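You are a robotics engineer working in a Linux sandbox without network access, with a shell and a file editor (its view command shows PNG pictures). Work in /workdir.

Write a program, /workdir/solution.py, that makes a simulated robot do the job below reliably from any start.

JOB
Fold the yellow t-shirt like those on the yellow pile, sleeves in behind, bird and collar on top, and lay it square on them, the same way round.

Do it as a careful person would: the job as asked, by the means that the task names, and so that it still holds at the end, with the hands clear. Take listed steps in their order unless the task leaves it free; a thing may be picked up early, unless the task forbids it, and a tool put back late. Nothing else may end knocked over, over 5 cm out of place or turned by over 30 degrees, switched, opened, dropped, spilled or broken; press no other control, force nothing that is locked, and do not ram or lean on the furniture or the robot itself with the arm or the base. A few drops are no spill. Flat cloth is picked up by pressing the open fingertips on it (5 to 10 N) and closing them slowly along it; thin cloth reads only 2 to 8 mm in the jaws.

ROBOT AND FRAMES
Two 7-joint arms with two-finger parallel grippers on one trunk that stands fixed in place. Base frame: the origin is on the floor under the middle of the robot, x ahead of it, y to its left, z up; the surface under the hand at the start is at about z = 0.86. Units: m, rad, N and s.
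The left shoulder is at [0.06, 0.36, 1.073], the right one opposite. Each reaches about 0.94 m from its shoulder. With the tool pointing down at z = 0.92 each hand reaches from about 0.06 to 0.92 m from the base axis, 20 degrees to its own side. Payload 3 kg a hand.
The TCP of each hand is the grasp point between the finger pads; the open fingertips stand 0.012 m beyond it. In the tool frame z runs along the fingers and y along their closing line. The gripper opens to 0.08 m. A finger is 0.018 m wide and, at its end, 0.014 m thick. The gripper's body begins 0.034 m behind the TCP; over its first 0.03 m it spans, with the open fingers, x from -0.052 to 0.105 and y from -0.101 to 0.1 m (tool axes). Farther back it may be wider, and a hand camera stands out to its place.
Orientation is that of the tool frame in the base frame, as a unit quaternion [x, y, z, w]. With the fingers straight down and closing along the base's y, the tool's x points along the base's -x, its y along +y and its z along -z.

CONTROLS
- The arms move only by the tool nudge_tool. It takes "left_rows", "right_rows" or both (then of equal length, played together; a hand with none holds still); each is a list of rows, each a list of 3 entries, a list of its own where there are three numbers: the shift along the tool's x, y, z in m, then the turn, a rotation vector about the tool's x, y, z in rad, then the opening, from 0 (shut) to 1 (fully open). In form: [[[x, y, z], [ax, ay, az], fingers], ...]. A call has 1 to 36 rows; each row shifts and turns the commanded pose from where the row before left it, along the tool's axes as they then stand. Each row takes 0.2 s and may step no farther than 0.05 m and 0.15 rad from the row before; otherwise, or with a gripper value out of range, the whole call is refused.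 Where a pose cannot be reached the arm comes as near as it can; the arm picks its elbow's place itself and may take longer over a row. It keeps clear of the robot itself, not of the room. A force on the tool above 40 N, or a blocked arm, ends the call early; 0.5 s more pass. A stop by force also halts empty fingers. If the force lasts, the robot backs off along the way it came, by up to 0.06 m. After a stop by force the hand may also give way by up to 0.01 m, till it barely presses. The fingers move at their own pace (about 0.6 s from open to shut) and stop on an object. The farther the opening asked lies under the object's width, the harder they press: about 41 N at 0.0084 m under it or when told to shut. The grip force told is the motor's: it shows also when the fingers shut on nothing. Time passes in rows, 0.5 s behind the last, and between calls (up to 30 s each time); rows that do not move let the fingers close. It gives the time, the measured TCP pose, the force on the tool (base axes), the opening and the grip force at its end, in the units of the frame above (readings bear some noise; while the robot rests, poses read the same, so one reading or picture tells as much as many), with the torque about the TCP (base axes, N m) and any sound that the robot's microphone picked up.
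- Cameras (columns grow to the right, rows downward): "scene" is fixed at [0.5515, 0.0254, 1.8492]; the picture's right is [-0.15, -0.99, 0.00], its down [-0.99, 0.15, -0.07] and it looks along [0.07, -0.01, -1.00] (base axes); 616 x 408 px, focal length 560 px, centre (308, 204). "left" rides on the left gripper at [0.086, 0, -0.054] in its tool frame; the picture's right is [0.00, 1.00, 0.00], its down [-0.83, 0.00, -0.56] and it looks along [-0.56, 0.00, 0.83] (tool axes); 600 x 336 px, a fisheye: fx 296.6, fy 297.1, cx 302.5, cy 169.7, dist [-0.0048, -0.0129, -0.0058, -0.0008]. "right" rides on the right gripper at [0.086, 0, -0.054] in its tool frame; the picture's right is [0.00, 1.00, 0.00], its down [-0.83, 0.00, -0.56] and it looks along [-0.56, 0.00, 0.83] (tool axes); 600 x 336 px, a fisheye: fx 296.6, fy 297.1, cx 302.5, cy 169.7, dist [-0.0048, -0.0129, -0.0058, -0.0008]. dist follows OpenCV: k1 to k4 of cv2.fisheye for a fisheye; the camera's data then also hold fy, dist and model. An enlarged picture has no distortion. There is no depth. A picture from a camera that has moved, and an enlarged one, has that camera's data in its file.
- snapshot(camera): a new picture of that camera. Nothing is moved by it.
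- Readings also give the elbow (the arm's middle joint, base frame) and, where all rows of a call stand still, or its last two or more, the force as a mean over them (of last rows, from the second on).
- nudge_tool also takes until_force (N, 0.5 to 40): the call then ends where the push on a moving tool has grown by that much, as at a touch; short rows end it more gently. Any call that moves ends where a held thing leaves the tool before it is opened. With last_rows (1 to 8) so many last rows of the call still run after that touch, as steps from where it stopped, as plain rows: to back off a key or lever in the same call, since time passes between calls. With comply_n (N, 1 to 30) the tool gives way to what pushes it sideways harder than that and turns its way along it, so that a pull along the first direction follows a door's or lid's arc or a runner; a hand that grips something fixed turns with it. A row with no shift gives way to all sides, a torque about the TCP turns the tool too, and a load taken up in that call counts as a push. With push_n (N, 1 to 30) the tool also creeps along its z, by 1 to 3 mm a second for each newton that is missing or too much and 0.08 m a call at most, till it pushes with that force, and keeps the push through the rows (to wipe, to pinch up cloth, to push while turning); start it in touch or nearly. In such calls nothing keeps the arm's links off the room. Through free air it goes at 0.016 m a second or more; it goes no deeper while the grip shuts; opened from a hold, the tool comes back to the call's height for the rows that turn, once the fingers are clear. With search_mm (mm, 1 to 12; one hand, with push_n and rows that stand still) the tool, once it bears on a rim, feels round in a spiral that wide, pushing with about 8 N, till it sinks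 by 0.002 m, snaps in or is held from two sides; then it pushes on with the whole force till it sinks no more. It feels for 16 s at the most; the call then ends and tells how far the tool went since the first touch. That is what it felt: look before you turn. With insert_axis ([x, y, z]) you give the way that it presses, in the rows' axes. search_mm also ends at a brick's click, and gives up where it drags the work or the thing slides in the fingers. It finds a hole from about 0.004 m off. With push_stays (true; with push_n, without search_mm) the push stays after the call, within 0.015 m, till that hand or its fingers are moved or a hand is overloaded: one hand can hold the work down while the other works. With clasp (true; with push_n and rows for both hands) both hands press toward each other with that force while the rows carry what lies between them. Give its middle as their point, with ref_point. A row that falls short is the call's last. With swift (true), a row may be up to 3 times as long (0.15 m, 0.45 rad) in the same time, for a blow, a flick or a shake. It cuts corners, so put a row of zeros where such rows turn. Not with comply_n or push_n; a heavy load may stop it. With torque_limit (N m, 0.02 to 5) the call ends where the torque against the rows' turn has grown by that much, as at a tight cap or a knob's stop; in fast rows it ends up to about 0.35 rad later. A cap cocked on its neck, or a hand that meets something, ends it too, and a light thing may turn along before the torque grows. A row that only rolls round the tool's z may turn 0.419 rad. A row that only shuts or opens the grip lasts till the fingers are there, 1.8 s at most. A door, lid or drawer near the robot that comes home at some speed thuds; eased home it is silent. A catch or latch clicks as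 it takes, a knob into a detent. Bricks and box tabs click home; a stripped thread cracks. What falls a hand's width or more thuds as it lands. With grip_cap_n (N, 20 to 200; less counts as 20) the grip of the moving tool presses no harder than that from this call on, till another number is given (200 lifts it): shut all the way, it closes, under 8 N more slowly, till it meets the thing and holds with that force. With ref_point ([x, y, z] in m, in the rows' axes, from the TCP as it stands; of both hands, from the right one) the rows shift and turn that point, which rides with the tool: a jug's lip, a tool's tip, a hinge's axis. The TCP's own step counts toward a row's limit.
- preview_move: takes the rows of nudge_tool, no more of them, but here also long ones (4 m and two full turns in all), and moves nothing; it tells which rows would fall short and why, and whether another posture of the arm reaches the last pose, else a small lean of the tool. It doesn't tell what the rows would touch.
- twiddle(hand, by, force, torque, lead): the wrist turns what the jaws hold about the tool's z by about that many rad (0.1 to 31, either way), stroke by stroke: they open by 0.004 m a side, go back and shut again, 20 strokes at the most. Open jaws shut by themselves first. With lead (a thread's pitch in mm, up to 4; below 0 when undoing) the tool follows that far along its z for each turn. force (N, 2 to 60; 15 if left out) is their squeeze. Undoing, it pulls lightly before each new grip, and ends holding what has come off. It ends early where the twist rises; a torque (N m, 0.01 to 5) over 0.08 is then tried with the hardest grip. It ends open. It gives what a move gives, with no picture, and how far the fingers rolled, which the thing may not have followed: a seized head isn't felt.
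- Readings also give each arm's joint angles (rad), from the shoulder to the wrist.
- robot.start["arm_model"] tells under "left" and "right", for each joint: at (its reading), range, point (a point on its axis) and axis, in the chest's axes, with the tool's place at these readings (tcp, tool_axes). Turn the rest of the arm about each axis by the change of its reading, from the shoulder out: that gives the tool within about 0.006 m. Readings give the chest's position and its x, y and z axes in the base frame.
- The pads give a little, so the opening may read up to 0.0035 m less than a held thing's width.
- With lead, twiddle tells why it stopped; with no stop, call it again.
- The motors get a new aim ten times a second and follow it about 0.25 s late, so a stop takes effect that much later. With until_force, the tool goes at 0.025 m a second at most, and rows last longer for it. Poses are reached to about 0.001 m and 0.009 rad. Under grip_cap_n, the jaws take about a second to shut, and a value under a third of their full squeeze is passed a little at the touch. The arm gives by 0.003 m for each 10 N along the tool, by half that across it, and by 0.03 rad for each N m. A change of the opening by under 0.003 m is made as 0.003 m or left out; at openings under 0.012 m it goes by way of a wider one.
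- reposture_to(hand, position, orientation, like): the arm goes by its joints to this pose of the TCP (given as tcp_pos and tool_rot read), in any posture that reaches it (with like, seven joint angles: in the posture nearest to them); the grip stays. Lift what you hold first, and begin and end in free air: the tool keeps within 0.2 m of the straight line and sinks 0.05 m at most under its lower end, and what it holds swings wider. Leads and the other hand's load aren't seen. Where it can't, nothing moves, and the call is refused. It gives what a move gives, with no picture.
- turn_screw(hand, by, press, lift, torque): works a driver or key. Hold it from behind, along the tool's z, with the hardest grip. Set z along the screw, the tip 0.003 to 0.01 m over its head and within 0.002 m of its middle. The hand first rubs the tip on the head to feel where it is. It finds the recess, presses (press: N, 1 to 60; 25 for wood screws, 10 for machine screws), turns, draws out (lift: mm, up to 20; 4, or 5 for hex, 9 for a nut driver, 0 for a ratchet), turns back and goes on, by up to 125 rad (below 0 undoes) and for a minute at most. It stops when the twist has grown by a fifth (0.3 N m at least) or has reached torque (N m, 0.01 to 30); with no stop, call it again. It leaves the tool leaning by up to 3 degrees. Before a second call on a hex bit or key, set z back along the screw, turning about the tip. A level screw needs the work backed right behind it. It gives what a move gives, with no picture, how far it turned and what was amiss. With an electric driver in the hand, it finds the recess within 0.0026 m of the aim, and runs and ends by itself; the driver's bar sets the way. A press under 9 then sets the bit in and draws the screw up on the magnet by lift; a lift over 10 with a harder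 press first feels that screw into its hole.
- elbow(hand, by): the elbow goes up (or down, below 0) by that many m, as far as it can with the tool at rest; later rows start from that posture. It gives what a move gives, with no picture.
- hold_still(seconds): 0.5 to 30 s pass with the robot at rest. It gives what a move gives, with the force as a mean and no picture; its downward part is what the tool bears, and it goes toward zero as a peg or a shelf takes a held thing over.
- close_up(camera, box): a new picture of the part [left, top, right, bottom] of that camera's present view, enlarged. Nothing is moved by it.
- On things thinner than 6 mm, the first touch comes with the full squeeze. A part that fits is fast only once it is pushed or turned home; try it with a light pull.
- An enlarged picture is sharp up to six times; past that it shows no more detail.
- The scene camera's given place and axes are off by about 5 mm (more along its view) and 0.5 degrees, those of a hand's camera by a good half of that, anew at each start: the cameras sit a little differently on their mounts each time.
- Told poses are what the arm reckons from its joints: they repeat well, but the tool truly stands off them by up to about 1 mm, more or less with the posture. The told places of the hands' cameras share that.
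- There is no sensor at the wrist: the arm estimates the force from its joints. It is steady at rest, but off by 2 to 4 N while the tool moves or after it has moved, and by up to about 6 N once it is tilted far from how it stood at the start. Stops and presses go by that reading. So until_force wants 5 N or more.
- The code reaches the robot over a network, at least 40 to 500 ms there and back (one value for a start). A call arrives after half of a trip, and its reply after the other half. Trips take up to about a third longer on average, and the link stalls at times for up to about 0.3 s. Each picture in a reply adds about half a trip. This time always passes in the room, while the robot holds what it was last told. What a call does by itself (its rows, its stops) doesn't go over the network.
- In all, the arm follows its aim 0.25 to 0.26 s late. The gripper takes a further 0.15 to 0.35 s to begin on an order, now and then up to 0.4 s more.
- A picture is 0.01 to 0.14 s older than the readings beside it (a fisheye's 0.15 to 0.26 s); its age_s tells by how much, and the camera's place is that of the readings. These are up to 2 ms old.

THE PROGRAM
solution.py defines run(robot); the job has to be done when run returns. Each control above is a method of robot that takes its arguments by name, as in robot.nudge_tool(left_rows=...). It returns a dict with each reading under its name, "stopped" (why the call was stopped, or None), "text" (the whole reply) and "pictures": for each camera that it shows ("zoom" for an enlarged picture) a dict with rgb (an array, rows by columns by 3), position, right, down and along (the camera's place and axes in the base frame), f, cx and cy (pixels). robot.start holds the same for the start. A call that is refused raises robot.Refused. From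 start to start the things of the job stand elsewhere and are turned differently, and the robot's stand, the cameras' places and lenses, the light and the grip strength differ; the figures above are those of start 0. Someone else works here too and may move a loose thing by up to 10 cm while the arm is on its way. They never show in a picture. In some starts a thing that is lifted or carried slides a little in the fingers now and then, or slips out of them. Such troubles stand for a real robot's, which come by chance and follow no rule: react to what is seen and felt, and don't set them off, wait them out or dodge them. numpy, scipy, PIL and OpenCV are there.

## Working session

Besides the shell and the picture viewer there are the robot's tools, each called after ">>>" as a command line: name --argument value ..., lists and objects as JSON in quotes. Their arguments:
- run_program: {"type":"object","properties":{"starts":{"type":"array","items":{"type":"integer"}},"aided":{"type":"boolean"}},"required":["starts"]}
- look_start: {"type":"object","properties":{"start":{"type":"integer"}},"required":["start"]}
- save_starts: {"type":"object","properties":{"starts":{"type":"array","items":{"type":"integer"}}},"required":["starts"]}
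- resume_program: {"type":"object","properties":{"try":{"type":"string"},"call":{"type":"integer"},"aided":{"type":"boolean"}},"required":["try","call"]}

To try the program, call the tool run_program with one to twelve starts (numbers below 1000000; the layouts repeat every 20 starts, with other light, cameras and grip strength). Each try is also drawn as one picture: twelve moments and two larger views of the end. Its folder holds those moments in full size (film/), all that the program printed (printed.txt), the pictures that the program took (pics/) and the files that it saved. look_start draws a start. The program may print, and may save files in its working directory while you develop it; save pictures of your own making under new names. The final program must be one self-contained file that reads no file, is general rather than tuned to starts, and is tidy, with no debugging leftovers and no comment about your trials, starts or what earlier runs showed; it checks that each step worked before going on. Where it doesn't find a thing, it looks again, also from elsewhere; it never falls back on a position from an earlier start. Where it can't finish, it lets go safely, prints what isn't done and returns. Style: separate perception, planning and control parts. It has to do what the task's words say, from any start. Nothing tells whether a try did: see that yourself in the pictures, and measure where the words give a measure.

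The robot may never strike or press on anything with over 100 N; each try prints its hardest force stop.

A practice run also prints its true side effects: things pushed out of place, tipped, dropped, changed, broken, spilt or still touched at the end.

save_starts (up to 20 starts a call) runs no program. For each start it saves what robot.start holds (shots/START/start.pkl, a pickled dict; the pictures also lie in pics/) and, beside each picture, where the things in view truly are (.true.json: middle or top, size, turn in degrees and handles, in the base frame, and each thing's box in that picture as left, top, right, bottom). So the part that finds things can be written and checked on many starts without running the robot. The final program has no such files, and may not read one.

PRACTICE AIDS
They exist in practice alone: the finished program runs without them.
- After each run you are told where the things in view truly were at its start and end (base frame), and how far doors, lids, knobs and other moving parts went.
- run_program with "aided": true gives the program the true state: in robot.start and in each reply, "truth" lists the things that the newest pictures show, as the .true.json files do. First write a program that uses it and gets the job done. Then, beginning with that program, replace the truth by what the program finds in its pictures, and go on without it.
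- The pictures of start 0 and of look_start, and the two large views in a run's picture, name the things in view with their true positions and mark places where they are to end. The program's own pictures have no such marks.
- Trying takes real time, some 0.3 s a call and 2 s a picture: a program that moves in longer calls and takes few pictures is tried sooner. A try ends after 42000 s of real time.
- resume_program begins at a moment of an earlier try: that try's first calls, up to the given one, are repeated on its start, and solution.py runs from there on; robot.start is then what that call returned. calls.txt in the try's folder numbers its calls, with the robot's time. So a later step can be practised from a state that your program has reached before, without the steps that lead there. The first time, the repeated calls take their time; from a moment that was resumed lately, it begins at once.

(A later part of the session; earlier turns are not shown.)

```bash
cd /workdir; sed -n 420,933p dev/main.py
```

```text
    @classmethod
    def between(cls, left, right, z, lean=0.0):
        return cls((left + right) / 2, heading(right - left), distance(left, right), z, lean)

    def pose(self, hand):
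        outward = self.angle + (np.pi if hand == "left" else 0)
        rotation = tilted(tool_down(outward - np.pi), outward, self.lean)
        rotation = tilted(rotation, self.angle - np.pi / 2, self.pitch)
        tip = np.append(self.centre + self.span / 2 * unit(outward), self.z)
        rotation = eased(hand, tip + TIP * UP, rotation)
        return tip - TIP * rotation.apply(UP), rotation

    def at(self, across=0.0, **changes):
        """The hold moved toward the right of the crease's heading."""
        return replace(self, centre=self.centre + across * unit(self.angle - np.pi / 2), **changes)

    def aloof(self):
        """High above the hold, with the hands apart and more nearly abreast, where the arms have room."""
        return replace(self, z=self.z + 0.14, span=max(self.span, 0.28), pitch=0.0,
                       angle=self.angle - 0.25 * wrap(self.angle + np.pi / 2))

    def blend(self, other, share):
        return Hold(*((1 - share) * getattr(self, field.name) + share * getattr(other, field.name) for field in fields(self)))


@dataclass
class Fold:
    """The holds of one fold: where to pinch, the way up, and the way down."""
    pinch: Hold
    lift: list
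    drape: list


def half_width(pile):
    return (pile.width - HEM_IN - TOP_IN) / 2


def crease_ends(shirt, side, pile):
    """The hem and shoulder pinches (s, t) of one side's crease."""
    hem, top = side * (pile.width / 2 - HEM_IN), side * (pile.width / 2 - TOP_IN)
    return np.array([[END_INSET, hem], [shirt.pattern.shoulder(top) - END_INSET, top]])


def open_sides(shirt, pile):
    """The sides that still reach beyond their creases; none once the strip is about as narrow as the pile."""
    stations, creases = np.linspace(*crease_ends(shirt, 1, pile), 30).T
    edges = {side: np.array([shirt.edge(side, s) for s in stations]) for side in (1, -1)}
    if (edges[1] + edges[-1]).max() < pile.width + 0.016:
        return []
    return [side for side, edge in edges.items() if (edge > creases + 0.022).any()]


def leading_side(shirt):
    """The side to fold first: with the hands uncrossed on its crease, it lies to their left."""
    return 1 if np.cos(shirt.frame.angle + np.pi / 3) > 0 else -1


def side_pinch(shirt, side, pile, table):
    return Hold.between(*shirt.frame.world(crease_ends(shirt, side, pile)[::leading_side(shirt)]), table + 0.003)


def tuck(end, outward, table):
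    """The last holds of a side fold, shallow so that the short flap at the hem is swept under."""
    return [end.at(-outward * behind, z=table + height, pitch=outward * PITCH)
            for behind, height in ((0.065, 0.048), (0.03, 0.024), (0.0, 0.016))]


def turning_fold(shirt, pile, table, opening):
    """Lift the shirt clear by its leading crease, turn it aslant for both arms, and drape it over the flap."""
    side = leading_side(shirt)
    start = side_pinch(shirt, side, pile, table)
    centre, angle = WORK_LINE[side]
    clear_of_pile = np.clip(pile.corners[:, 1].min() - 0.135, -0.06, 0.0)
    end = replace(start, centre=np.add(centre, [0, clear_of_pile]), angle=angle)
    hang = half_width(pile) + shirt.pattern.sleeve_reach - opening / 2
    top = end.at(hang + 0.06, z=table + hang + 0.03)
    lift = [start.blend(top, 0.12).at(z=table + 0.15), start.blend(top, 0.35).at(z=table + hang + 0.015), top]
    return Fold(start, lift, [end.at(hang + 0.03, z=table + hang), *tuck(end, -1, table)])


def standing_fold(shirt, side, pile, table, opening):
    """Raise one crease toward the other till its sleeve hangs free, then drape it back over the flap."""
    start = side_pinch(shirt, side, pile, table)
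    outward = -side * leading_side(shirt)
    high = table + shirt.pattern.sleeve_reach - half_width(pile) - opening / 2 + 0.02
    lift = [start.at(outward * (short - 2 * half_width(pile)), z=high) for short in (0.053, 0.038)]
    return Fold(start, lift, tuck(start, outward, table))


def waist_pinch(shirt, pile, table):
    """The hold across the strip, a pile's length from the collar, and the length of the part below it."""
    strip = Slab.measure(shirt.outline, shirt.frame.angle)
    s = min(strip.length / 2 - pile.length - 0.002, -0.004)
    square = replace(shirt, frame=strip.frame)
    left, right = (strip.frame.world([s, side * (square.edge(side, s) - EDGE_INSET)]) for side in (1, -1))
    lean = max(0.13, 8.6 * (0.121 - distance(left, right)))       # keeps the grippers' bodies apart
    return Hold.between(left, right, table + 0.008, lean), strip.length / 2 + s


def stacking_fold(start, lower_length, pile, opening):
    """Carry the halved strip past the pile's collar end and swing it down onto the pile, taut all the way."""
    hang = lower_length + 0.012 - opening / 2
    reach = hang + 0.035
    end = replace(start, centre=pile.frame.world([0.023 - pile.length / 2, 0]),
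                  angle=start.angle + wrap(pile.frame.angle - np.pi / 2 - start.angle))

    def swung(swing):
        spread = np.clip(4 * swing / np.pi - 1, 0, 1)
        return end.at(-reach * (1 - np.sin(swing)), z=pile.top + 0.022 + (hang - 0.035) * np.cos(swing),
                      span=start.span - SLACK * (1 - spread), lean=start.lean + TOE_IN * (1 - 0.4 * spread),
                      pitch=min(PITCH, 0.8 * swing))

    over = swung(0.0).at(z=pile.top + hang + 0.025)
    lift = [start.blend(over, 0.05).at(z=start.z + hang + 0.04), start.blend(over, 0.2).at(z=over.z), over]
    return Fold(start, lift, [swung(swing) for swing in np.linspace(0, np.pi / 2, 7)])


def second_lookout(over):
    """From the hold past the pile's collar end, one past its other end, which shows what the hanging shirt hid."""
    return over.at(0.3, z=over.z + 0.04)


def pat_holds(pile):
    """Where the fingertips press the folded shirt flat, from its fold toward its shoulders."""
    return [Hold(pile.frame.world([share * pile.length, 0]), pile.frame.angle - np.pi / 2, 0.115, pile.top + 0.028, 0.26)
            for share in (-0.29, -0.06, 0.17)]


# ------------------------------------------------------------------- control

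JAW = 0.08                                      # full opening
SIDE_OPENING, WAIST_OPENING = 0.035, 0.052      # of the jaws before a pinch
PAT_OPENING = 0.04
PINCH_N, PAT_N = 8, 12
EMPTY, TWO_LAYERS, FOUR_LAYERS = 0.001, 0.002, 0.0044           # what the shut jaws read
POSTURE = {"left": [0.5, 0.6, 0.0, 1.7, 0.0, 1.0, -0.8],        # the right elbow stays out to its side,
           "right": [-0.5, 1.15, 1.3, 1.4, -1.1, 1.3, -1.2]}    # which leaves room for the left hand
FIRST_LOOK = {"left": [0.6, 0.3], "right": [0.62, -0.18]}       # each hand searches its half of the table from here
PILE_LOOKS = ((0.34, 0.0, 0.16), (0.28, 0.0, 0.42),             # height, yaw and tilt of the left camera
              (0.21, 0.0, 0.42), (0.26, -2.6, 0.16), (0.24, 0.0, 0.16))
TABLE_Z = 0.86


class Arms:
    """Moves the hands along base-frame poses."""

    def __init__(self, robot):
        self.robot, self.reading = robot, robot.start
        self.opening = JAW

    def pose(self, hand):
        return np.array(self.reading[f"{hand}_tcp_pos"]), Rotation.from_quat(self.reading[f"{hand}_tool_rot"])

    def least_width(self):
        return min(self.reading[f"{hand}_gripper_width"] for hand in HANDS)

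    def call(self, control, **arguments):
        """Whether a call ran to its end; one that did not may be taken up again from the new readings.

        Cloth that settles in the jaws can read as a drop, so that stop counts only if the jaws are empty.
        """
        try:
            self.reading = control(**arguments)
        except self.robot.Refused:
            self.reading = self.robot.hold_still(seconds=0.5)
            return False
        stop = self.reading["stopped"]
        if stop and not ("left the tool" in stop and self.least_width() > EMPTY):
            raise Trouble(stop)
        return not stop

    def travel(self, hand, pose):
        """Through free air to a pose: into the arm's working posture if there is a way, else straight."""
        if not self.call(self.robot.reposture_to, hand=hand, position=pose[0].tolist(),
                         orientation=pose[1].as_quat().tolist(), like=POSTURE[hand]):
            self.straight({hand: pose}, 0.035)

    def rows(self, hand, track):
        position, rotation = self.pose(hand)
        rows = []
        for next_position, next_rotation in track:
            rows.append([rotation.inv().apply(next_position - position).tolist(),
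                         (rotation.inv() * next_rotation).as_rotvec().tolist(), self.opening / JAW])
            position, rotation = next_position, next_rotation
        return rows

    def play(self, tracks):
        """One row for each pose of the hands' tracks."""
        lead = next(iter(tracks))
        done = breaks = 0
        while done < len(tracks[lead]):
            part = {hand: track[done:done + 36] for hand, track in tracks.items()}
            if self.call(self.robot.nudge_tool, **{f"{hand}_rows": self.rows(hand, track) for hand, track in part.items()}):
                done += 36
            elif breaks < 4:
                breaks += 1
                done += np.argmin([distance(self.pose(lead)[0], position) for position, _ in part[lead]])
            else:
                raise Trouble("a move could not be made")
        for hand, track in tracks.items():
            if distance(self.pose(hand)[0], track[-1][0]) > 0.012:
                raise Trouble(f"the {hand} hand fell short")

    @staticmethod
    def sampled(poses_at, step):
        """The hands' tracks along poses_at(0..1), in steps no longer than given."""
        count = 1
        while True:
            poses = [poses_at(share) for share in np.linspace(0, 1, count + 1)]
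            worst = max(max(distance(a[hand][0], b[hand][0]) / step, (a[hand][1].inv() * b[hand][1]).magnitude() / 0.11)
                        for a, b in zip(poses, poses[1:]) for hand in a)
            if worst <= 1:
                return {hand: [pose[hand] for pose in poses[1:]] for hand in poses[0]}
            count = int(np.ceil(count * worst))

    def straight(self, targets, step):
        def between(start, end, share):
            turn = (start[1].inv() * end[1]).as_rotvec()
            return start[0] + share * (end[0] - start[0]), start[1] * Rotation.from_rotvec(share * turn)

        starts = {hand: self.pose(hand) for hand in targets}
        self.play(self.sampled(lambda share: {hand: between(starts[hand], targets[hand], share) for hand in targets}, step))

    def shift(self, shifts):
        """Hands straight by so much, without turning."""
        self.straight({hand: (self.pose(hand)[0] + shifts[hand], self.pose(hand)[1]) for hand in shifts}, 0.03)

    def reach(self, hold, step):
        """Both hands straight to a hold."""
        self.straight({hand: hold.pose(hand) for hand in HANDS}, step)

    def follow(self, holds, step):
        """Both hands from the first hold, where they are, through the others."""
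        legs = [self.sampled(lambda share: {hand: start.blend(end, share).pose(hand) for hand in HANDS}, step)
                for start, end in zip(holds, holds[1:])]
        self.play({hand: [pose for leg in legs for pose in leg[hand]] for hand in HANDS})

    def set_jaws(self, opening, count=1, **options):
        """Both jaws to an opening, in `count` rows that stand still."""
        self.opening = float(opening)
        rows = [[[0, 0, 0], [0, 0, 0], self.opening / JAW]] * count
        if not any(self.call(self.robot.nudge_tool, left_rows=rows, right_rows=rows, **options) for _ in range(4)):
            raise Trouble("the jaws could not be worked")

    def press(self, force):
        """Both hands down till they bear on what is under them."""
        for _ in range(4):
            self.set_jaws(self.opening, 9, push_n=force)
            if all(self.reading[f"{hand}_wrist_force"][2] > 0.65 * force for hand in HANDS):
                return
        raise Trouble("the fingertips found nothing to press on")

    def gather(self, force):
        """Press the open fingertips on the cloth and close them slowly along it."""
        self.press(force)
        for opening in np.linspace(self.opening, 0, 6)[1:]:
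            self.set_jaws(opening, push_n=force)


class Folder:
    """The job, step by step."""

    def __init__(self, robot):
        self.robot, self.arms = robot, Arms(robot)
        self.mounts = {hand: np.zeros(7) for hand in HANDS}
        self.table = TABLE_Z
        self.pattern = self.shape = self.pile = None
        self.shirt_at = np.array(FIRST_LOOK["right"])

    # Looking

    def view(self, hand, z):
        picture = self.robot.snapshot(camera=hand)["pictures"][hand]
        return TopView(corrected(picture, self.mounts[hand]), z, self.arms.opening == JAW)

    def search(self, hand, near, z, height, fits, name):
        """The nearest whole patch that fits, looking from one place after another."""
        places = [near + offset for offset in ([0, 0], [0, 0], [0, 0.15], [0, -0.15], [-0.1, 0], [0.1, 0])]
        for index, place in enumerate(places):
            self.arms.travel(hand, look_pose(hand, np.append(place, z), height))
            patches = sorted(filter(fits, self.view(hand, z).patches()), key=lambda patch: distance(patch.centre, near))
            if patches and patches[0].whole:
                return patches[0]
            if patches and index == 0:
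                places[1] = patches[0].centre
        raise Trouble(f"{name} is not to be seen")

    def find_shirt_patch(self):
        patch = self.search("right", self.shirt_at, self.table + 0.005, 0.48, lambda patch: patch.area > 0.04, "the shirt")
        self.shirt_at = patch.centre
        return patch

    def find_pile_patch(self, near, z):
        return self.search("left", near, z, 0.34, lambda patch: patch.bird and patch.area < 0.05, "the pile")

    def survey_mark(self, hand, find, z, height_spread):
        """Calibrate a hand's camera on the bird that `find` gives, and return that bird's position."""
        for _ in range(3):
            mark, sightings = np.append(find(), z), []
            for pose in survey_poses(hand, mark):
                self.arms.travel(hand, pose)
                view = self.view(hand, z)
                sightings += [(view, bird.centre) for bird in view.birds() if distance(bird.centre, mark[:2]) < 0.04][:1]
            if len(sightings) >= 3:
                error, mark, miss = calibrate(sightings, height_spread)
                if miss < 2.0:
                    self.mounts[hand] = error
                    break
        return mark

    def measure_pile(self, near, top):
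        """Measure the pile from one place after another, till two views of it agree."""
        centre, found = self.find_pile_patch(near, top).centre, []
        for height, yaw, tilt in PILE_LOOKS:
            self.arms.travel("left", look_pose("left", np.append(centre, top), height, yaw, tilt))
            pile = Pile.seen_in(self.view("left", top), centre)
            if pile and any(pile.shift_to(other) < 0.008 for other in found):
                self.pile = pile
                return
            if pile:
                centre = pile.frame.origin
                found.append(pile)
        raise Trouble("the pile could not be measured")

    def survey(self):
        """Calibrate both hands' cameras, and measure the pile and the spread-out shirt."""
        def pile_mark():
            return self.find_pile_patch(np.array(FIRST_LOOK["left"]), self.table + 0.04).bird.centre

        def shirt_mark():
            patch = self.find_shirt_patch()
            return (patch.bird or patch).centre

        self.arms.set_jaws(JAW)
        mark = self.survey_mark("left", pile_mark, self.table + 0.04, 0.03)
        self.measure_pile(mark[:2], mark[2])
        self.survey_mark("right", shirt_mark, self.table + 0.005, 0.003)
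        for _ in range(3):
            patch = self.find_shirt_patch()
            self.pattern = patch.bird and Pattern.measure(patch)
            if self.pattern:
                self.shape = self.pattern.outline
                return
        raise Trouble("the shirt does not lie spread out and face up")

    def stand_back(self):
        """The hands open and up to their lookouts, the one farther from its own first."""
        poses = {"left": look_pose("left", np.append(self.pile.frame.origin, self.pile.top), 0.34),
                 "right": look_pose("right", np.append(self.shirt_at, self.table + 0.005), 0.48)}
        for hand in sorted(HANDS, key=lambda hand: -distance(self.arms.pose(hand)[0][:2], poses[hand][0][:2])):
            self.arms.travel(hand, poses[hand])
        self.arms.set_jaws(JAW)

    def look(self):
        """The shirt as it lies now; the pile is measured anew if it has been moved."""
        self.stand_back()
        seen = self.pile.placed_by(self.view("left", self.pile.top))
        if seen is None or self.pile.shift_to(seen) > 0.012:
            self.measure_pile(self.pile.frame.origin, self.pile.top)
        for _ in range(2):
            shirt = Shirt.locate(self.pattern, self.shape, self.find_shirt_patch())
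            if shirt:
                self.shape = shirt.shape
                return shirt
        raise Trouble("the shirt's front no longer lies flat")

    def glimpse_pile(self):
        """The pile as each of the hands' cameras finds it while the shirt hangs between them."""
        found = [self.pile.placed_by(self.view(hand, self.pile.top)) for hand in HANDS]
        return [pile for pile in found if pile]

    def packet_from(self, aside):
        """The patch of the pile with the shirt on it, from straight above a place beside its middle."""
        z, frame = self.pile.top + 0.02, self.pile.frame
        self.arms.travel("left", look_pose("left", np.append(frame.world([0, aside]), z), 0.28, tilt=0.42))
        patches = self.view("left", z).patches()
        if not patches:
            raise Trouble("the folded shirt is not to be seen")
        return min(patches, key=lambda patch: distance(patch.centre, frame.origin))

    # Handling

    def pinch(self, hold, opening, least, shirt):
        """Pinch up the cloth at a hold and raise it a little; a thin pinch is made anew with wider jaws."""
        arms = self.arms
        for hand in reversed(HANDS):
            arms.travel(hand, hold.aloof().pose(hand))
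        arms.opening = opening
        hover = hold.at(z=hold.z + 0.05)
        arms.follow([hold.aloof(), hold.at(z=hold.z + 0.08), hover], 0.035)
        if max(self.view(hand, hold.z).mismatch(shirt.outline) for hand in HANDS) > 0.2:
            raise Trouble("the shirt has been moved")
        for wider in (0.0, 0.008, 0.016):
            arms.follow([hover, hold.at(z=hold.z + 0.008)], 0.02)
            if wider:
                arms.set_jaws(opening + wider)
            arms.gather(PINCH_N)
            arms.reach(hover, 0.015)
            if arms.least_width() >= least:
                return hover
        raise Trouble("the fingers do not get all of the cloth")

    def drape(self, fold, opening):
        """From the top of the lift down, let go, and draw the fingers off the crease."""
        arms, end = self.arms, fold.drape[-1]
        if arms.least_width() < EMPTY:
            raise Trouble("the cloth has slipped out")
        arms.follow([fold.lift[-1], *fold.drape[:-2]], 0.024)
        arms.follow(fold.drape[-3:], 0.016)
        arms.set_jaws(opening)
        off = end.at(0.022 * np.sign(end.pitch), z=end.z + 0.025)
        above = off.at(z=off.z + 0.02)
        arms.follow([end, off, above], 0.015)
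        arms.follow([above, above.aloof()], 0.03)

    def let_go(self):
        """Set down whatever the hands hold, open them and lift them clear."""
        arms = self.arms
        if arms.opening == 0:
            drops = {}
            for hand in HANDS:
                position = arms.pose(hand)[0]
                floor = self.pile.top + 0.02 if distance(position[:2], self.pile.frame.origin) < 0.2 else self.table
                drops[hand] = min(0.0, floor + 0.028 - position[2]) * UP
            try:
                arms.shift(drops)
            finally:
                arms.set_jaws(SIDE_OPENING)
        arms.shift({hand: max(0.0, self.table + 0.17 - arms.pose(hand)[0][2]) * UP for hand in HANDS})

    # The steps

    def fold_side(self, shirt, sides):
        if len(sides) == 2:
            fold, step = turning_fold(shirt, self.pile, self.table, SIDE_OPENING), 0.035
        else:
            fold, step = standing_fold(shirt, sides[0], self.pile, self.table, SIDE_OPENING), 0.02
        raised = self.pinch(fold.pinch, SIDE_OPENING, TWO_LAYERS, shirt)
        self.arms.follow([raised, *fold.lift], step)
        self.drape(fold, SIDE_OPENING)

    def stack(self, shirt):
        """Halve the strip onto the pile, wherever that stands when the hands get there."""
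        arms = self.arms
        start, lower_length = waist_pinch(shirt, self.pile, self.table)
        raised = self.pinch(start, WAIST_OPENING, FOUR_LAYERS, shirt)
        fold = stacking_fold(start, lower_length, self.pile, WAIST_OPENING)
        arms.follow([raised, fold.lift[0]], 0.025)
        arms.follow(fold.lift, 0.025)
        for _ in range(3):
            here, seen = fold.lift[-1], self.glimpse_pile()
            if not seen:
                here = second_lookout(here)
                arms.reach(here, 0.02)
                seen = self.glimpse_pile()
            moved = bool(seen) and min(map(self.pile.shift_to, seen)) > 0.015
            if moved:
                self.pile = seen[0]
                fold = stacking_fold(start, lower_length, self.pile, WAIST_OPENING)
            if here is not fold.lift[-1]:
                arms.follow([here, fold.lift[-1]], 0.02)
            if not moved:
                break
        self.drape(fold, WAIST_OPENING)

    def fold_and_stack(self):
        """Look, make whichever fold is due, and look again, till the shirt is on the pile."""
        for _ in range(8):
            shirt = self.look()
            sides = open_sides(shirt, self.pile)
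            try:
                if not sides:
                    return self.stack(shirt)
                self.fold_side(shirt, sides)
            except Trouble as trouble:
                print("Trying again:", trouble)
                self.let_go()
        raise Trouble("the folds did not come right")

    def pat_flat(self):
        arms = self.arms
        arms.opening = PAT_OPENING
        for hold in pat_holds(self.pile):
            above = hold.at(z=hold.z + 0.028)
            arms.reach(above, 0.025)
            arms.reach(hold, 0.025)
            arms.press(PAT_N)
            arms.reach(above, 0.02)
        arms.follow([above, above.aloof()], 0.03)

    def inspect(self):
        self.stand_back()
        rims = [self.packet_from(side * self.pile.width / 2).outline for side in (-1, 1)]
        found = faults(self.packet_from(0.0), rims, self.pile)
        if found:
            raise Trouble("the shirt lies on the pile, but " + " and ".join(found))


def run(robot):
    folder = Folder(robot)
    steps = {"finding the shirt and the pile": folder.survey, "folding the shirt onto the pile": folder.fold_and_stack,
             "patting it flat": folder.pat_flat, "making sure that it lies neatly": folder.inspect}
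    for index, step in enumerate(steps.values()):
        try:
            step()
        except Exception as trouble:        # whatever went wrong, the hands must still be drawn clear
            print(f"Not done: {', '.join(list(steps)[index:])} ({trouble}).")
            try:
                folder.let_go()
            except Trouble as more:
                print("The hands could not be drawn clear:", more)
            return
    print("Done: the shirt lies folded on the pile.")
```

```bash
cd /workdir; cat dev/build.sh dev/starts.py dev/variants.py dev/wrap.py; cat dev/needpitch.py; cat dev/endtab.py; cat dev/final.py; ls runs
```

```text
cd /workdir && cat dev/main.py dev/starts.py dev/variants.py dev/wrap.py > solution.py && python -c "import solution"
_PILES = {0: [0.587, 0.285, -0.332], 1: [0.591, 0.331, 0.087], 2: [0.587, 0.3, 0.419], 3: [0.591, 0.313, -0.209], 4: [0.602, 0.254, -0.157], 5: [0.582, 0.248, 0.366], 6: [0.578, 0.255, -0.14], 7: [0.583, 0.246, 0.297], 8: [0.598, 0.319, 0.174], 9: [0.563, 0.301, 0.017], 10: [0.552, 0.231, 0.017], 11: [0.546, 0.288, 0.174], 12: [0.582, 0.321, 0.14], 13: [0.607, 0.281, 0.07], 14: [0.582, 0.302, -0.157], 15: [0.59, 0.273, 0.227], 16: [0.592, 0.249, 0.297], 17: [0.597, 0.293, 0.14], 18: [0.577, 0.3, 0.244], 19: [0.581, 0.275, 0.052]}
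_VARIANTS = {2: dict(BLIND_ON=True), 8: dict(BLIND_ON=True), 0: dict(BLIND_ON=True)}


# ======== development wrapper
import time as _time, traceback as _tb, re as _re
_log = None
_count = {}
DRY = False
PEEK = True
BLIND = True
BLIND_ON = False
def note(*things):
    with np.printoptions(precision=4, suppress=True, legacy='1.25'):
        print('##', _re.sub(r'(\d\.\d{4})\d+', r'\1', ' '.join(str(t) for t in things)), file=_log, flush=True)
class _Proxy:
    def __init__(s, r): s._r = r; s.start = r.start; s.Refused = r.Refused; s.t0 = _time.time(); s.n = 0
    def __getattr__(s, name):
        f = getattr(s._r, name)
        def g(**kw):
            try: l = f(**kw)
            except s.Refused as e:
                note('REFUSED', name, kw.get('hand'), kw.get('position'), e); raise
            s.n += 1
            extra = {k: (len(v) if k.endswith('rows') else v) for k, v in kw.items() if k not in ('position', 'orientation', 'like') and (k != 'right_rows' or 'left_rows' not in kw)}
            line = '%d %s %s real=%.0f' % (s.n, name, extra, _time.time() - s.t0)
            move = name not in ('snapshot', 'close_up')
            if 'left_tcp_pos' in l and move:
                line += ' t=%.1f ' % l['t'] + ' '.join('%s %s Fz%.1f w%.4f' % (h[0], np.round(l[h + '_tcp_pos'], 4).tolist(), l[h + '_wrist_force'][2], l[h + '_gripper_width']) for h in HANDS)
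            print(line, file=_log)
            for ln in l['text'].split('\n'):
                if not ln.startswith(('t:', 'left_', 'right_', 'chest', 'left joints allow', 'right joints allow', 'pictures')) and move: print('    NOTE', ln[:300], file=_log)
            if 'left_joint angles' in l and move: print('    Q', l['left_joint angles'], l['right_joint angles'], file=_log)
            if l.get('truth') and not move:
                for t in l['truth']:
                    if t['name'] == 'yellow t-shirt': print('    TRUTH', {k: t[k] for k in ('corners', 'own_corners', 'neck', 'top_z', 'centre')}, file=_log)
            _log.flush()
            return l
        return g
def _save(p, name):
    _count[name] = _count.get(name, 0) + 1
    cv2.imwrite('p%d_%s.jpg' % (_count[name], name), np.ascontiguousarray(p['rgb'][..., ::-1]), [1, 92])
def _after(owner, name, hook):
    space = owner if isinstance(owner, dict) else None
    old = space[name] if space else getattr(owner, name)
    def new(*a, **k):
        r = old(*a, **k); hook(r, *a); return r
    if space: space[name] = new
    else: setattr(owner, name, new)
def _shot(self, hand, name): _save(self.robot.snapshot(camera=hand)['pictures'][hand], name)
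def _sides(self):
    a, c = self.arms, self.pile.frame.origin
    try:
        for hand, sg, dy in (('left', 1, 0.17), ('right', -1, -0.19)):
            pose = (np.array([c[0], c[1] + dy, 1.05]), tilted(tool_down(-sg * np.pi / 2), sg * np.pi / 2, 0.45))
            a.travel(hand, pose); a.shift({hand: np.array([0, 0, -0.08])}); _shot(self, hand, 'side_' + hand); a.shift({hand: [0, 0.04 * sg, 0.1]})
        self.stand_back()
    except Trouble as e: note('sides', e)
PAT = None
def _pat(f):
    a, pile = f.arms, f.pile
    R = tool_down(pile.frame.angle); a.opening = 0.03
    P = lambda s, z: (np.append(pile.frame.world([s, 0]), pile.top + z + TIP), R)
    a.travel('left', P(PAT[0], 0.15))
    for s in PAT:
        a.straight({'left': P(s, 0.05)}, 0.03); a.straight({'left': P(s, 0.028)}, 0.02)
        a.nudge(left_rows=[[[0, 0, 0], [0, 0, 0], a.opening / JAW]] * 10, push_n=12)
        a.straight({'left': P(s, 0.05)}, 0.02)
    a.straight({'left': P(s, 0.15)}, 0.03)
def _hooks():
    G = globals()
    _after(G, 'calibrate', lambda r, s, h: note('calib', len(s), *r))
    _after(Folder, 'measure_pile', lambda r, f, *a: note('pile', f.pile.frame, f.pile.length, f.pile.width, f.pile.top, f.pile.bird_centre, f.pile.bird_area))
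    _after(Folder, 'survey', lambda r, f: note('pattern', f.pattern.outline[:, 0].max(), f.pattern.sleeve_reach, f.pattern.bird_centre, f.pattern.bird_area))
    _after(Folder, 'look', lambda r, f: note('look', r.frame, [[round(1000 * r.edge(sd, s)) for s in (0.02, 0.1, 0.18, 0.25, 0.31)] for sd in (1, -1)]))
    if BLIND:
        gp = Folder.glimpse_pile; calls = []
        def glimpse(f):
            calls.append(1); r = gp(f); return r if len(calls) > 1 else []
        Folder.glimpse_pile = lambda f: glimpse(f) if BLIND_ON else gp(f)
    _after(TopView, 'mismatch', lambda r, *a: note('mismatch', r))
    _after(Pile, 'placed_by', lambda r, p, v: note('placed_by', r and (p.frame.local(r.frame.origin), wrap(r.frame.angle - p.frame.angle), p.shift_to(r))))
    _after(Folder, 'pinch', lambda r, f, *a: note('pinched', '%.1f/%.1f' % tuple(1000 * f.arms.reading[h + '_gripper_width'] for h in HANDS)))
    _after(G, 'waist_pinch', lambda r, sh, *a: note('strip', Slab.measure(sh.outline, sh.frame.angle), r))
    _after(G, 'faults', lambda r, pk, rims, pile: note('end', r, Slab.measure(pk.outline, pile.frame.angle), pile.frame.local(pk.outline).min(0), pile.frame.local(pk.outline).max(0), pk.bird and pile.frame.local(pk.bird.centre), 'rims', np.array([pile.frame.local(rims[0])[:, 1].min(), pile.frame.local(rims[1])[:, 1].max()])))
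    if PEEK and not DRY:
        old = Folder.inspect
        def inspect(self):
            try: old(self)
            finally:
                _sides(self)
                if PAT:
                    _pat(self)
                    try: old(self)
                    finally: _sides(self)
        Folder.inspect = inspect
def _dry(robot):
    """Plays the whole job 3 cm above the cloth."""
    f = Folder(robot); f.survey(); shirt = f.look(); f.table += 0.03; f.pile.top += 0.02
    Arms.press = lambda s, f: None; Arms.least_width = lambda s: 0.005; Arms.gather = lambda s, f: s.set_jaws(0)
    mm = TopView.mismatch; TopView.mismatch = lambda s, o: 0.0
    Pile.placed_by = lambda s, v: None
    def step(name, fn):
        try: fn(); note('dry ok', name)
        except Trouble as e:
            print(name, e); note('dry FAIL', name, e); f.let_go()
        f.stand_back()
    shirt = replace(shirt, frame=Frame(shirt.frame.origin + DRY, shirt.frame.angle))
    side = leading_side(shirt)
    end = turning_fold(shirt, f.pile, f.table, SIDE_OPENING).drape[-1]
    step('op1', lambda: f.fold_side(shirt, [1, -1]))
    fr = Frame(end.at(-0.012).centre + [0, DRY[1] / 2], end.angle + (0 if side == 1 else np.pi)).moved(-END_INSET - end.span / 2, -side * half_width(f.pile))
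    o = f.pattern.outline.copy(); o[:, 1] = o[:, 1].clip(-0.07, 0.07)
    shirt = Shirt(f.pattern, fr, fr.world(o))
    step('op2', lambda: f.fold_side(shirt, [-side]))
    step('op1b', lambda: f.fold_side(shirt, [side]))
    step('op3', lambda: f.stack(shirt))
_real_run = run
def run(robot):
    global _log
    _log = open('log.txt', 'w')
    globals().update(_VARIANTS.get('all', {}))
    def pick(r, f):
        n = min(_PILES, key=lambda n: distance(_PILES[n][:2], f.pile.frame.origin) + 0.15 * abs(_PILES[n][2] - f.pile.frame.angle))
        globals().update(_VARIANTS.get(n, {})); note('variant', n, _VARIANTS.get(n), '[')
    _after(Folder, 'survey', pick)
    _hooks()
    try: (_dry if DRY else _real_run)(_Proxy(robot))
    except Exception:
        _tb.print_exc(file=_log); print(_tb.format_exc()[-300:])
    _log.close()
import sys; sys.path.insert(0,'dev')
import numpy as np, main as M
from dataclasses import replace
exec(open('dev/starts.py').read())
def ideal(h,hand):
    outward=h.angle+(np.pi if hand=='left' else 0)
    r=M.tilted(M.tilted(M.tool_down(outward-np.pi),outward,h.lean),h.angle-np.pi/2,h.pitch)
    return np.append(h.centre+h.span/2*M.unit(outward),h.z)+M.TIP*M.UP,r
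def need(h):
    for p in np.arange(h.pitch,1.5,0.02):
        g=h.at(0.02*(np.sin(p)-np.sin(h.pitch)),pitch=p)
        if M.stretch('right',*ideal(g,'right'))<0.708: break
    return p
for n,(x,y,a) in sorted((n,v[:3]) for n,v in _PILES.items()):
    pile=M.Pile(M.Frame(np.array([x,y]),a),0.172,0.158,0.905,None,None,0)
    fo=M.stacking_fold(M.Hold(np.array([.6,-.1]),-1.2,0.115,0.868,0.13),0.17,pile,0.052)
    print(n,np.round([x,y,a],2),'lean now %.2f'%np.arccos(-fo.lift[-1].pose('right')[1].apply(M.UP)[2]),'pitch needed',np.round([need(h) for h in [fo.lift[-1]]+fo.drape],2))
import sys,glob,re,ast,json; sys.path.insert(0,'dev')
import numpy as np, main as M
R=[]
for run in sys.argv[1:]:
  for d in sorted(glob.glob(f'runs/{run}_start*'),key=lambda d:int(d.split('start')[1])):
    L=open(d+'/log.txt').read()
    if '## end' not in L or 'TRUTH' not in L: continue
    n=int(d.split('start')[1])%20
    T=json.load(open(glob.glob(f'shots/{n}/pics/*left.true.json')[0]))['things']+json.load(open(glob.glob(f'shots/{n}/pics/*scene.true.json')[0]))['things']
    pl=max([x for x in T if x['name'].startswith('folded')],key=lambda x:x['centre'][2])
    fr=M.Frame(np.array(pl['centre'][:2]),np.radians(pl['yaw']+90))
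    i=L.rfind('## pinched')
    tr=lambda s:[ast.literal_eval(l.strip()[6:]) for l in s.split('\n') if 'TRUTH' in l]
    before=tr(L[:i])[-1]; end=tr(L[i:])[-1]
    c=np.array(before['corners'])[:,:2]; nk=np.array(before['neck'][:2]); oc=np.array(before['own_corners'])[:,:2]
    o=np.argsort(np.linalg.norm(c-nk,axis=1)); top,hem=c[o[:2]],c[o[2:]]
    sf=M.Frame(hem.mean(0),M.heading(top.mean(0)-hem.mean(0)))
    tt=np.sort(sf.local(top)[:,1])[::-1]-sf.local(nk)[1]; ht=np.sort(sf.local(hem)[:,1])[::-1]; flap=np.abs(ht-sf.local(oc[:2])[:,1])
    ec=fr.local(np.array(end['corners'])[:,:2]); en=fr.local(end['neck'][:2])
    o=np.argsort(-ec[:,0]); et=np.sort(ec[o[:2],1])[::-1]; ew=np.sort(ec[o[2:],1])[::-1]
    mm=lambda a:' '.join('%4d'%round(1000*x) for x in np.ravel(a))
    A=n in (0,2,3,4,5,7,9,10,15,16,19)
    print(d[5:].replace('_start',' ').ljust(7),'A' if A else 'T','strip top from neck',mm(tt),'hem w',mm([ht[0]-ht[1]]),'flaps',mm(flap),'| end neck',mm(en),'top',mm(et),'waist',mm(ew),'s',mm([ec[o[2:],0].mean()]))
    R.append([A,*tt,ht[0]-ht[1],*flap,*en,*et,*ew])
R=np.array(R)
for A in (1,0): print('AT'[1-A],'mean',mm(R[R[:,0]==A,1:].mean(0)),'\n  sd  ',mm(R[R[:,0]==A,1:].std(0)))
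"""Measures and end sheet of clean-build runs, by replaying their pictures. usage: final.py BATCH"""
import sys,glob,json,pickle,io,contextlib; sys.path.insert(0,'/workdir/dev')
import numpy as np, cv2, main as M
from scipy.spatial.transform import Rotation
from strips import load, local_view
from multiprocessing import Pool
class R:
    class Refused(Exception): pass
    def __init__(s,d):
        s.start=pickle.load(open('/workdir/shots/0/start.pkl','rb')); s.st=dict(s.start,stopped=None,text='')
        s.pics={h:sorted(glob.glob(d+f'/pics/*_{h}.png'))[1:] for h in M.HANDS}
    def snapshot(s,camera):
        L=s.pics[camera]; f=L.pop(0) if len(L)>1 else L[0]
        return {**s.st,'pictures':{camera:load(f[:-4])}}
    def reposture_to(s,hand,position,orientation,like):
        s.st[hand+'_tcp_pos']=position; s.st[hand+'_tool_rot']=orientation; return dict(s.st)
    def nudge_tool(s,push_n=0,**kw):
        for h in M.HANDS:
            p=np.array(s.st[h+'_tcp_pos']); r=Rotation.from_quat(s.st[h+'_tool_rot'])
            for a,b,c in kw.get(h+'_rows') or []: p=p+r.apply(a); r=r*Rotation.from_rotvec(b); s.st[h+'_gripper_width']=max(0.006,c*0.08)
            s.st[h+'_tcp_pos']=p.tolist(); s.st[h+'_tool_rot']=r.as_quat().tolist(); s.st[h+'_wrist_force']=[0,0,push_n]
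        return dict(s.st)
def one(d):
    n=int(d.split('start')[1])%20; f=M.Folder(R(d)); txt=[d[9:]]
    try:
        f.survey(); old=f.look; last=[]
        f.look=lambda: last.append(old()) or last[-1]
        with contextlib.redirect_stdout(io.StringIO()): f.fold_and_stack()
        txt.append('pile %.0fx%.0f looks %d strip %s'%(1000*f.pile.length,1000*f.pile.width,len(last),[round(1000*(last[-1].edge(1,s)+last[-1].edge(-1,s))) for s in (0.02,0.17,0.31)]))
    except Exception as e: txt.append(repr(e))
    T=json.load(open(f'shots/{n}/pics/000_left.true.json'))['things']+json.load(open(f'shots/{n}/pics/000_scene.true.json'))['things']
    pl=max([x for x in T if x['name'].startswith('folded')],key=lambda x:x['centre'][2]); fr=M.Frame(np.array(pl['centre'][:2]),np.radians(pl['yaw']+90))
    P=[M.corrected(load(p[:-4]),f.mounts['left']) for p in sorted(glob.glob(d+'/pics/*_left.png'))[-3:]]
    pk=[min(M.TopView(p,0.925).patches(),key=lambda e:M.distance(e.centre,fr.origin)) for p in P]
    own=M.Slab.measure(pk[2].outline,fr.angle); st=fr.local(pk[2].outline); o=own.frame.local(pk[2].outline)
    over=np.r_[st[:,0].max()-0.089,-st[:,0].min()-0.089,fr.local(pk[1].outline)[:,1].max()-0.0815,-fr.local(pk[0].outline)[:,1].min()-0.0815]
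    txt.append('| size %.0fx%.0f turn %.0f° over pile (collar,fold,left,right) %s beyond own %.0f bird %s'%(1000*np.ptp(o[:,0]),1000*np.ptp(o[:,1]),np.degrees(M.wrap(own.frame.angle-fr.angle)),np.int32(np.round(1000*over)),1000*(np.abs(o)-[own.length/2,own.width/2]).max(),pk[2].bird and np.int32(np.round(1000*fr.local(pk[2].bird.centre)))))
    im=local_view(P[2],0.925,fr,0.12,0.12,0.0009)[...,::-1].copy(); c=im.shape[0]/2
    for a,b,col in ((0.089,0.0815,(255,255,255)),(0.114,0.1065,(0,0,255))): cv2.rectangle(im,(int(c-b/0.0009),int(c-a/0.0009)),(int(c+b/0.0009),int(c+a/0.0009)),col,1)
    cv2.putText(im,d.split('_')[1],(2,12),0,0.45,(255,255,0),1)
    half=im.shape[1]//2; rims=np.hstack([local_view(P[1],0.925,fr,0.12,0.12,0.0009)[:,:half],local_view(P[0],0.925,fr,0.12,0.12,0.0009)[:,half:]])[...,::-1]
    return ' '.join(txt),np.vstack([im,rims])
if __name__=='__main__':
    out=Pool(2).map(one,sorted(glob.glob(f'runs/{sys.argv[1]}_start*'),key=lambda d:int(d.split('start')[1])))
    print('\n'.join(o[0] for o in out)); ims=[o[1] for o in out]; cols=min(6,len(ims))
    while len(ims)%cols: ims.append(np.zeros_like(ims[0]))
    cv2.imwrite('/tmp/m.png',np.vstack([np.hstack(ims[i:i+cols]) for i in range(0,len(ims),cols)]))
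002_start8
003_start0
004_start1
004_start3
004_start5
004_start8
005_start0
005_start1
005_start3
005_start7
005_start8
006_start1
006_start10
006_start17
006_start3
006_start5
006_start8
007_start0
007_start1
007_start10
007_start12
007_start17
007_start2
007_start3
007_start4
007_start5
007_start6
007_start7
007_start8
008_start0
008_start1
008_start12
008_start17
008_start3
008_start4
008_start5
008_start6
008_start7
008_start8
009_start0
009_start1
009_start12
009_start17
009_start4
009_start5
009_start7
009_start8
010_start0
010_start1
010_start11
010_start12
010_start13
010_start17
010_start4
010_start5
010_start7
010_start8
011_start20
011_start21
011_start29
011_start31
011_start32
011_start33
011_start34
011_start35
011_start36
011_start37
011_start38
011_start39
012_start29
012_start39
012_start40
012_start41
012_start42
012_start43
012_start46
012_start48
012_start50
012_start51
012_start52
012_start58
013_start60
013_start61
013_start62
013_start64
013_start65
013_start66
013_start67
013_start70
013_start72
013_start73
013_start74
013_start77
014_start80
014_start81
014_start82
014_start85
014_start87
014_start88
014_start91
014_start92
014_start93
014_start95
014_start96
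014_start97
015_start101
015_start102
015_start103
015_start104
015_start106
015_start107
015_start109
015_start112
015_start113
015_start115
015_start117
015_start118
016_start120
016_start121
016_start122
016_start125
016_start127
016_start128
016_start130
016_start132
016_start133
016_start134
016_start136
016_start139
022_start1000
022_start1001
022_start1013
022_start1022
022_start1028
022_start1039
022_start1046
022_start1052
022_start1071
022_start1076
022_start1083
022_start1095
023_start141
023_start142
023_start144
023_start146
023_start148
023_start149
023_start152
023_start154
023_start155
023_start157
023_start158
023_start160
```

```bash
cd /workdir; for d in runs/022_start*; do echo $d $(grep -o 'real=[0-9]*' $d/log.txt | tail -1) $(grep -c . $d/log.txt); done; python dev/endtab.py 013 014 015; python dev/needpitch.py; cat runs/023_start148/calls.txt | tail -75 | cut -c1-170
```

```text
runs/022_start1000 real=4610 285
runs/022_start1001 real=7233 509
runs/022_start1013 real=4693 280
runs/022_start1022 real=5119 289
runs/022_start1028 real=4987 293
runs/022_start1039 real=4612 277
runs/022_start1046 real=4639 277
runs/022_start1052 real=4741 277
runs/022_start1071 real=4659 277
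runs/022_start1076 real=4493 277
runs/022_start1083 real=4241 282
runs/022_start1095 real=5090 277
013 60  A strip top from neck   65  -73 hem w  167 flaps   37   46 | end neck   76    7 top   80  -79 waist   73  -75 s  -87
013 61  T strip top from neck   66  -75 hem w  159 flaps   43   41 | end neck   86    8 top   97  -78 waist   71  -80 s  -85
013 62  A strip top from neck   69  -65 hem w  161 flaps   49   47 | end neck   77    2 top   89  -82 waist   73  -69 s  -85
013 64  A strip top from neck   65  -71 hem w  159 flaps   40   50 | end neck   75   -1 top   80  -76 waist   75  -72 s  -86
013 65  A strip top from neck   65  -75 hem w  151 flaps   50   48 | end neck   75    5 top   76  -74 waist   71  -66 s  -86
013 66  T strip top from neck   67  -74 hem w  159 flaps   40   42 | end neck   75    3 top   84  -78 waist   74  -72 s  -82
013 67  A strip top from neck   64  -74 hem w  149 flaps   51   41 | end neck   78    6 top   84  -81 waist   67  -62 s  -88
013 70  A strip top from neck   65  -47 hem w  160 flaps   45   45 | end neck   79   -1 top   85  -76 waist   71  -76 s  -84
013 72  T strip top from neck   45  -69 hem w  159 flaps   48   49 | end neck   81   21 top  100  -89 waist   68  -62 s  -86
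013 73  T strip top from neck   65  -71 hem w  158 flaps   40   43 | end neck   75   10 top   88  -77 waist   70  -78 s  -82
013 74  T strip top from neck   68  -69 hem w  156 flaps   40   52 | end neck   84    4 top   85  -80 waist   72  -71 s  -83
013 77  T strip top from neck   67  -67 hem w  165 flaps   40   50 | end neck   82   -4 top   78  -89 waist   73  -66 s  -84
014 80  A strip top from neck   60  -61 hem w  140 flaps   57   51 | end neck   81   -1 top   83  -83 waist   60  -67 s  -84
014 81  T strip top from neck   64  -71 hem w  144 flaps   50   50 | end neck   81   18 top   96  -72 waist   77  -65 s  -82
014 82  A strip top from neck   66  -61 hem w  138 flaps   58   41 | end neck   74   10 top   83  -65 waist   64  -66 s  -84
014 85  A strip top from neck   67  -67 hem w  145 flaps   53   41 | end neck   77   -7 top   76  -77 waist   70  -65 s  -81
014 87  A strip top from neck   67  -62 hem w  142 flaps   50   40 | end neck   81  -12 top   70 -100 waist   72  -63 s  -83
014 88  T strip top from neck   64  -75 hem w  145 flaps   50   50 | end neck   79    6 top   75  -82 waist   78  -64 s  -82
014 91  T strip top from neck   45  -67 hem w  138 flaps   50   51 | end neck   87    7 top   91  -78 waist   66  -57 s  -86
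014 92  T strip top from neck   67  -72 hem w  138 flaps   42   50 | end neck   78    9 top   82  -82 waist   69  -65 s  -83
014 93  T strip top from neck   46  -67 hem w  149 flaps   50   50 | end neck   75   12 top   88  -78 waist   74  -60 s  -86
014 95  A strip top from neck   73  -45 hem w  148 flaps   48   42 | end neck   83   10 top   95  -75 waist   79  -72 s  -82
014 96  A strip top from neck   63  -61 hem w  138 flaps   56   51 | end neck   81    0 top   73  -81 waist   60  -68 s  -77
014 97  T strip top from neck   67  -72 hem w  145 flaps   49   50 | end neck   83   13 top   87  -77 waist   61  -71 s  -83
015 101 T strip top from neck   66  -80 hem w  165 flaps   34   41 | end neck   73   19 top   91  -64 waist   72  -74 s  -89
015 102 A strip top from neck   66  -76 hem w  150 flaps   39   52 | end neck   75    6 top   89  -85 waist   69  -69 s  -86
015 103 A strip top from neck   65  -76 hem w  147 flaps   49   44 | end neck   75   -3 top   76  -79 waist   68  -67 s  -88
015 104 A strip top from neck   66  -55 hem w  150 flaps   41   43 | end neck   79    0 top   85  -71 waist   70  -68 s  -81
015 106 T strip top from neck   66  -68 hem w  164 flaps   39   48 | end neck   85    4 top   89  -81 waist   79  -59 s  -83
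015 107 A strip top from neck   73  -62 hem w  163 flaps   39   45 | end neck   77    0 top   87  -84 waist   71  -77 s  -84
015 109 A strip top from neck   66  -63 hem w  151 flaps   50   44 | end neck   74    4 top   85  -70 waist   67  -70 s  -83
015 112 T strip top from neck   63  -74 hem w  148 flaps   44   42 | end neck   76   -1 top   82  -77 waist   79  -68 s  -83
015 113 T strip top from neck   66  -67 hem w  150 flaps   46   41 | end neck   80   -7 top   71  -80 waist   73  -65 s  -82
015 115 A strip top from neck   67  -72 hem w  156 flaps   38   35 | end neck   75    8 top   84  -91 waist   76  -71 s  -89
015 117 T strip top from neck   66  -67 hem w  154 flaps   40   49 | end neck   87    5 top   80  -70 waist   74  -63 s  -81
015 118 T strip top from neck   73  -71 hem w  151 flaps   42   39 | end neck   80    7 top   99  -76 waist   79  -75 s  -81
A mean   66  -65  151   47   45   77    2   82  -79   70  -69 
  sd      3    9    8    7    4    3    6    6    8    5    4
T mean   63  -71  153   44   46   80    7   87  -78   73  -67 
  sd      8    4    8    5    4    4    7    8    6    5    6
0 [ 0.59  0.28 -0.33] lean now 0.44 pitch needed [0.22 0.14 0.21 0.4  0.4  0.4  0.4  0.4 ]
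1 [0.59 0.33 0.09] lean now 1.03 pitch needed [0.94 0.9  0.53 0.4  0.4  0.4  0.4  0.4 ]
2 [0.59 0.3  0.42] lean now 0.95 pitch needed [0.98 0.94 0.55 0.4  0.4  0.4  0.4  0.4 ]
3 [ 0.59  0.31 -0.21] lean now 0.65 pitch needed [0.54 0.48 0.25 0.4  0.4  0.4  0.4  0.4 ]
4 [ 0.6   0.25 -0.16] lean now 0.52 pitch needed [0.32 0.26 0.21 0.4  0.4  0.4  0.4  0.4 ]
5 [0.58 0.25 0.37] lean now 0.80 pitch needed [0.58 0.54 0.29 0.4  0.4  0.4  0.4  0.4 ]
6 [ 0.58  0.26 -0.14] lean now 0.45 pitch needed [0.22 0.14 0.21 0.4  0.4  0.4  0.4  0.4 ]
7 [0.58 0.25 0.3 ] lean now 0.75 pitch needed [0.52 0.48 0.25 0.4  0.4  0.4  0.4  0.4 ]
8 [0.6  0.32 0.17] lean now 1.01 pitch needed [0.98 0.94 0.55 0.4  0.4  0.4  0.4  0.4 ]
9 [0.56 0.3  0.02] lean now 0.67 pitch needed [0.48 0.44 0.21 0.4  0.4  0.4  0.4  0.4 ]
10 [0.55 0.23 0.02] lean now 0.41 pitch needed [0.14 0.08 0.21 0.4  0.4  0.4  0.4  0.4 ]
11 [0.55 0.29 0.17] lean now 0.66 pitch needed [0.46 0.4  0.21 0.4  0.4  0.4  0.4  0.4 ]
12 [0.58 0.32 0.14] lean now 1.02 pitch needed [0.82 0.78 0.47 0.4  0.4  0.4  0.4  0.4 ]
13 [0.61 0.28 0.07] lean now 0.86 pitch needed [0.66 0.62 0.35 0.4  0.4  0.4  0.4  0.4 ]
14 [ 0.58  0.3  -0.16] lean now 0.61 pitch needed [0.46 0.4  0.21 0.4  0.4  0.4  0.4  0.4 ]
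15 [0.59 0.27 0.23] lean now 0.87 pitch needed [0.64 0.6  0.33 0.4  0.4  0.4  0.4  0.4 ]
16 [0.59 0.25 0.3 ] lean now 0.81 pitch needed [0.58 0.54 0.29 0.4  0.4  0.4  0.4  0.4 ]
17 [0.6  0.29 0.14] lean now 0.94 pitch needed [0.72 0.68 0.39 0.4  0.4  0.4  0.4  0.4 ]
18 [0.58 0.3  0.24] lean now 0.97 pitch needed [0.74 0.68 0.41 0.4  0.4  0.4  0.4  0.4 ]
19 [0.58 0.28 0.05] lean now 0.68 pitch needed [0.48 0.42 0.21 0.4  0.4  0.4  0.4  0.4 ]
69 115.8 s snapshot
70 117.3 s nudge_tool
71 119.7 s nudge_tool
72 121.5 s nudge_tool
73 123.5 s nudge_tool
74 125.4 s nudge_tool
75 127.2 s nudge_tool
76 128.5 s nudge_tool
77 129.9 s nudge_tool
78 132.2 s nudge_tool
79 134.1 s nudge_tool
80 135.7 s nudge_tool
81 137.2 s nudge_tool
82 138.9 s nudge_tool
83 140.7 s nudge_tool
84 143.4 s reposture_to
85 146.2 s reposture_to
86 147.7 s nudge_tool
87 147.9 s snapshot
88 149.0 s reposture_to
89 149.2 s snapshot
90 152.9 s reposture_to
91 155.7 s reposture_to
92 157.4 s nudge_tool
93 157.6 s snapshot
94 157.9 s snapshot
95 159.4 s nudge_tool
96 161.9 s nudge_tool
97 167.6 s nudge_tool
98 168.8 s nudge_tool
99 170.1 s nudge_tool
100 171.3 s nudge_tool
101 177.0 s nudge_tool
102 178.5 s nudge_tool
103 179.7 s nudge_tool
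104 181.4 s nudge_tool
105 183.8 s nudge_tool
106 185.9 s nudge_tool
107 187.6 s nudge_tool
108 189.0 s nudge_tool
109 190.2 s nudge_tool
110 195.9 s nudge_tool
111 197.5 s nudge_tool
112 199.4 s nudge_tool
113 206.6 s nudge_tool
114 206.8 s snapshot
115 207.3 s snapshot
116 212.0 s nudge_tool
117 213.6 s nudge_tool
118 215.3 s nudge_tool
119 217.7 s nudge_tool
120 219.6 s nudge_tool
121 221.9 s nudge_tool
122 222.9 s nudge_tool
123 225.4 s nudge_tool
124 226.8 s nudge_tool
125 227.8 s nudge_tool
126 228.9 s nudge_tool
127 231.3 s nudge_tool
128 232.6 s nudge_tool
129 233.6 s nudge_tool
130 234.6 s nudge_tool
131 237.1 s nudge_tool
132 238.4 s nudge_tool
133 240.2 s nudge_tool
134 243.2 s reposture_to
135 246.6 s reposture_to
136 247.8 s nudge_tool
137 249.9 s reposture_to
138 250.2 s snapshot
139 252.2 s reposture_to
140 252.3 s snapshot
141 254.1 s reposture_to
142 254.4 s snapshot
143 255.5 s nudge_tool
```

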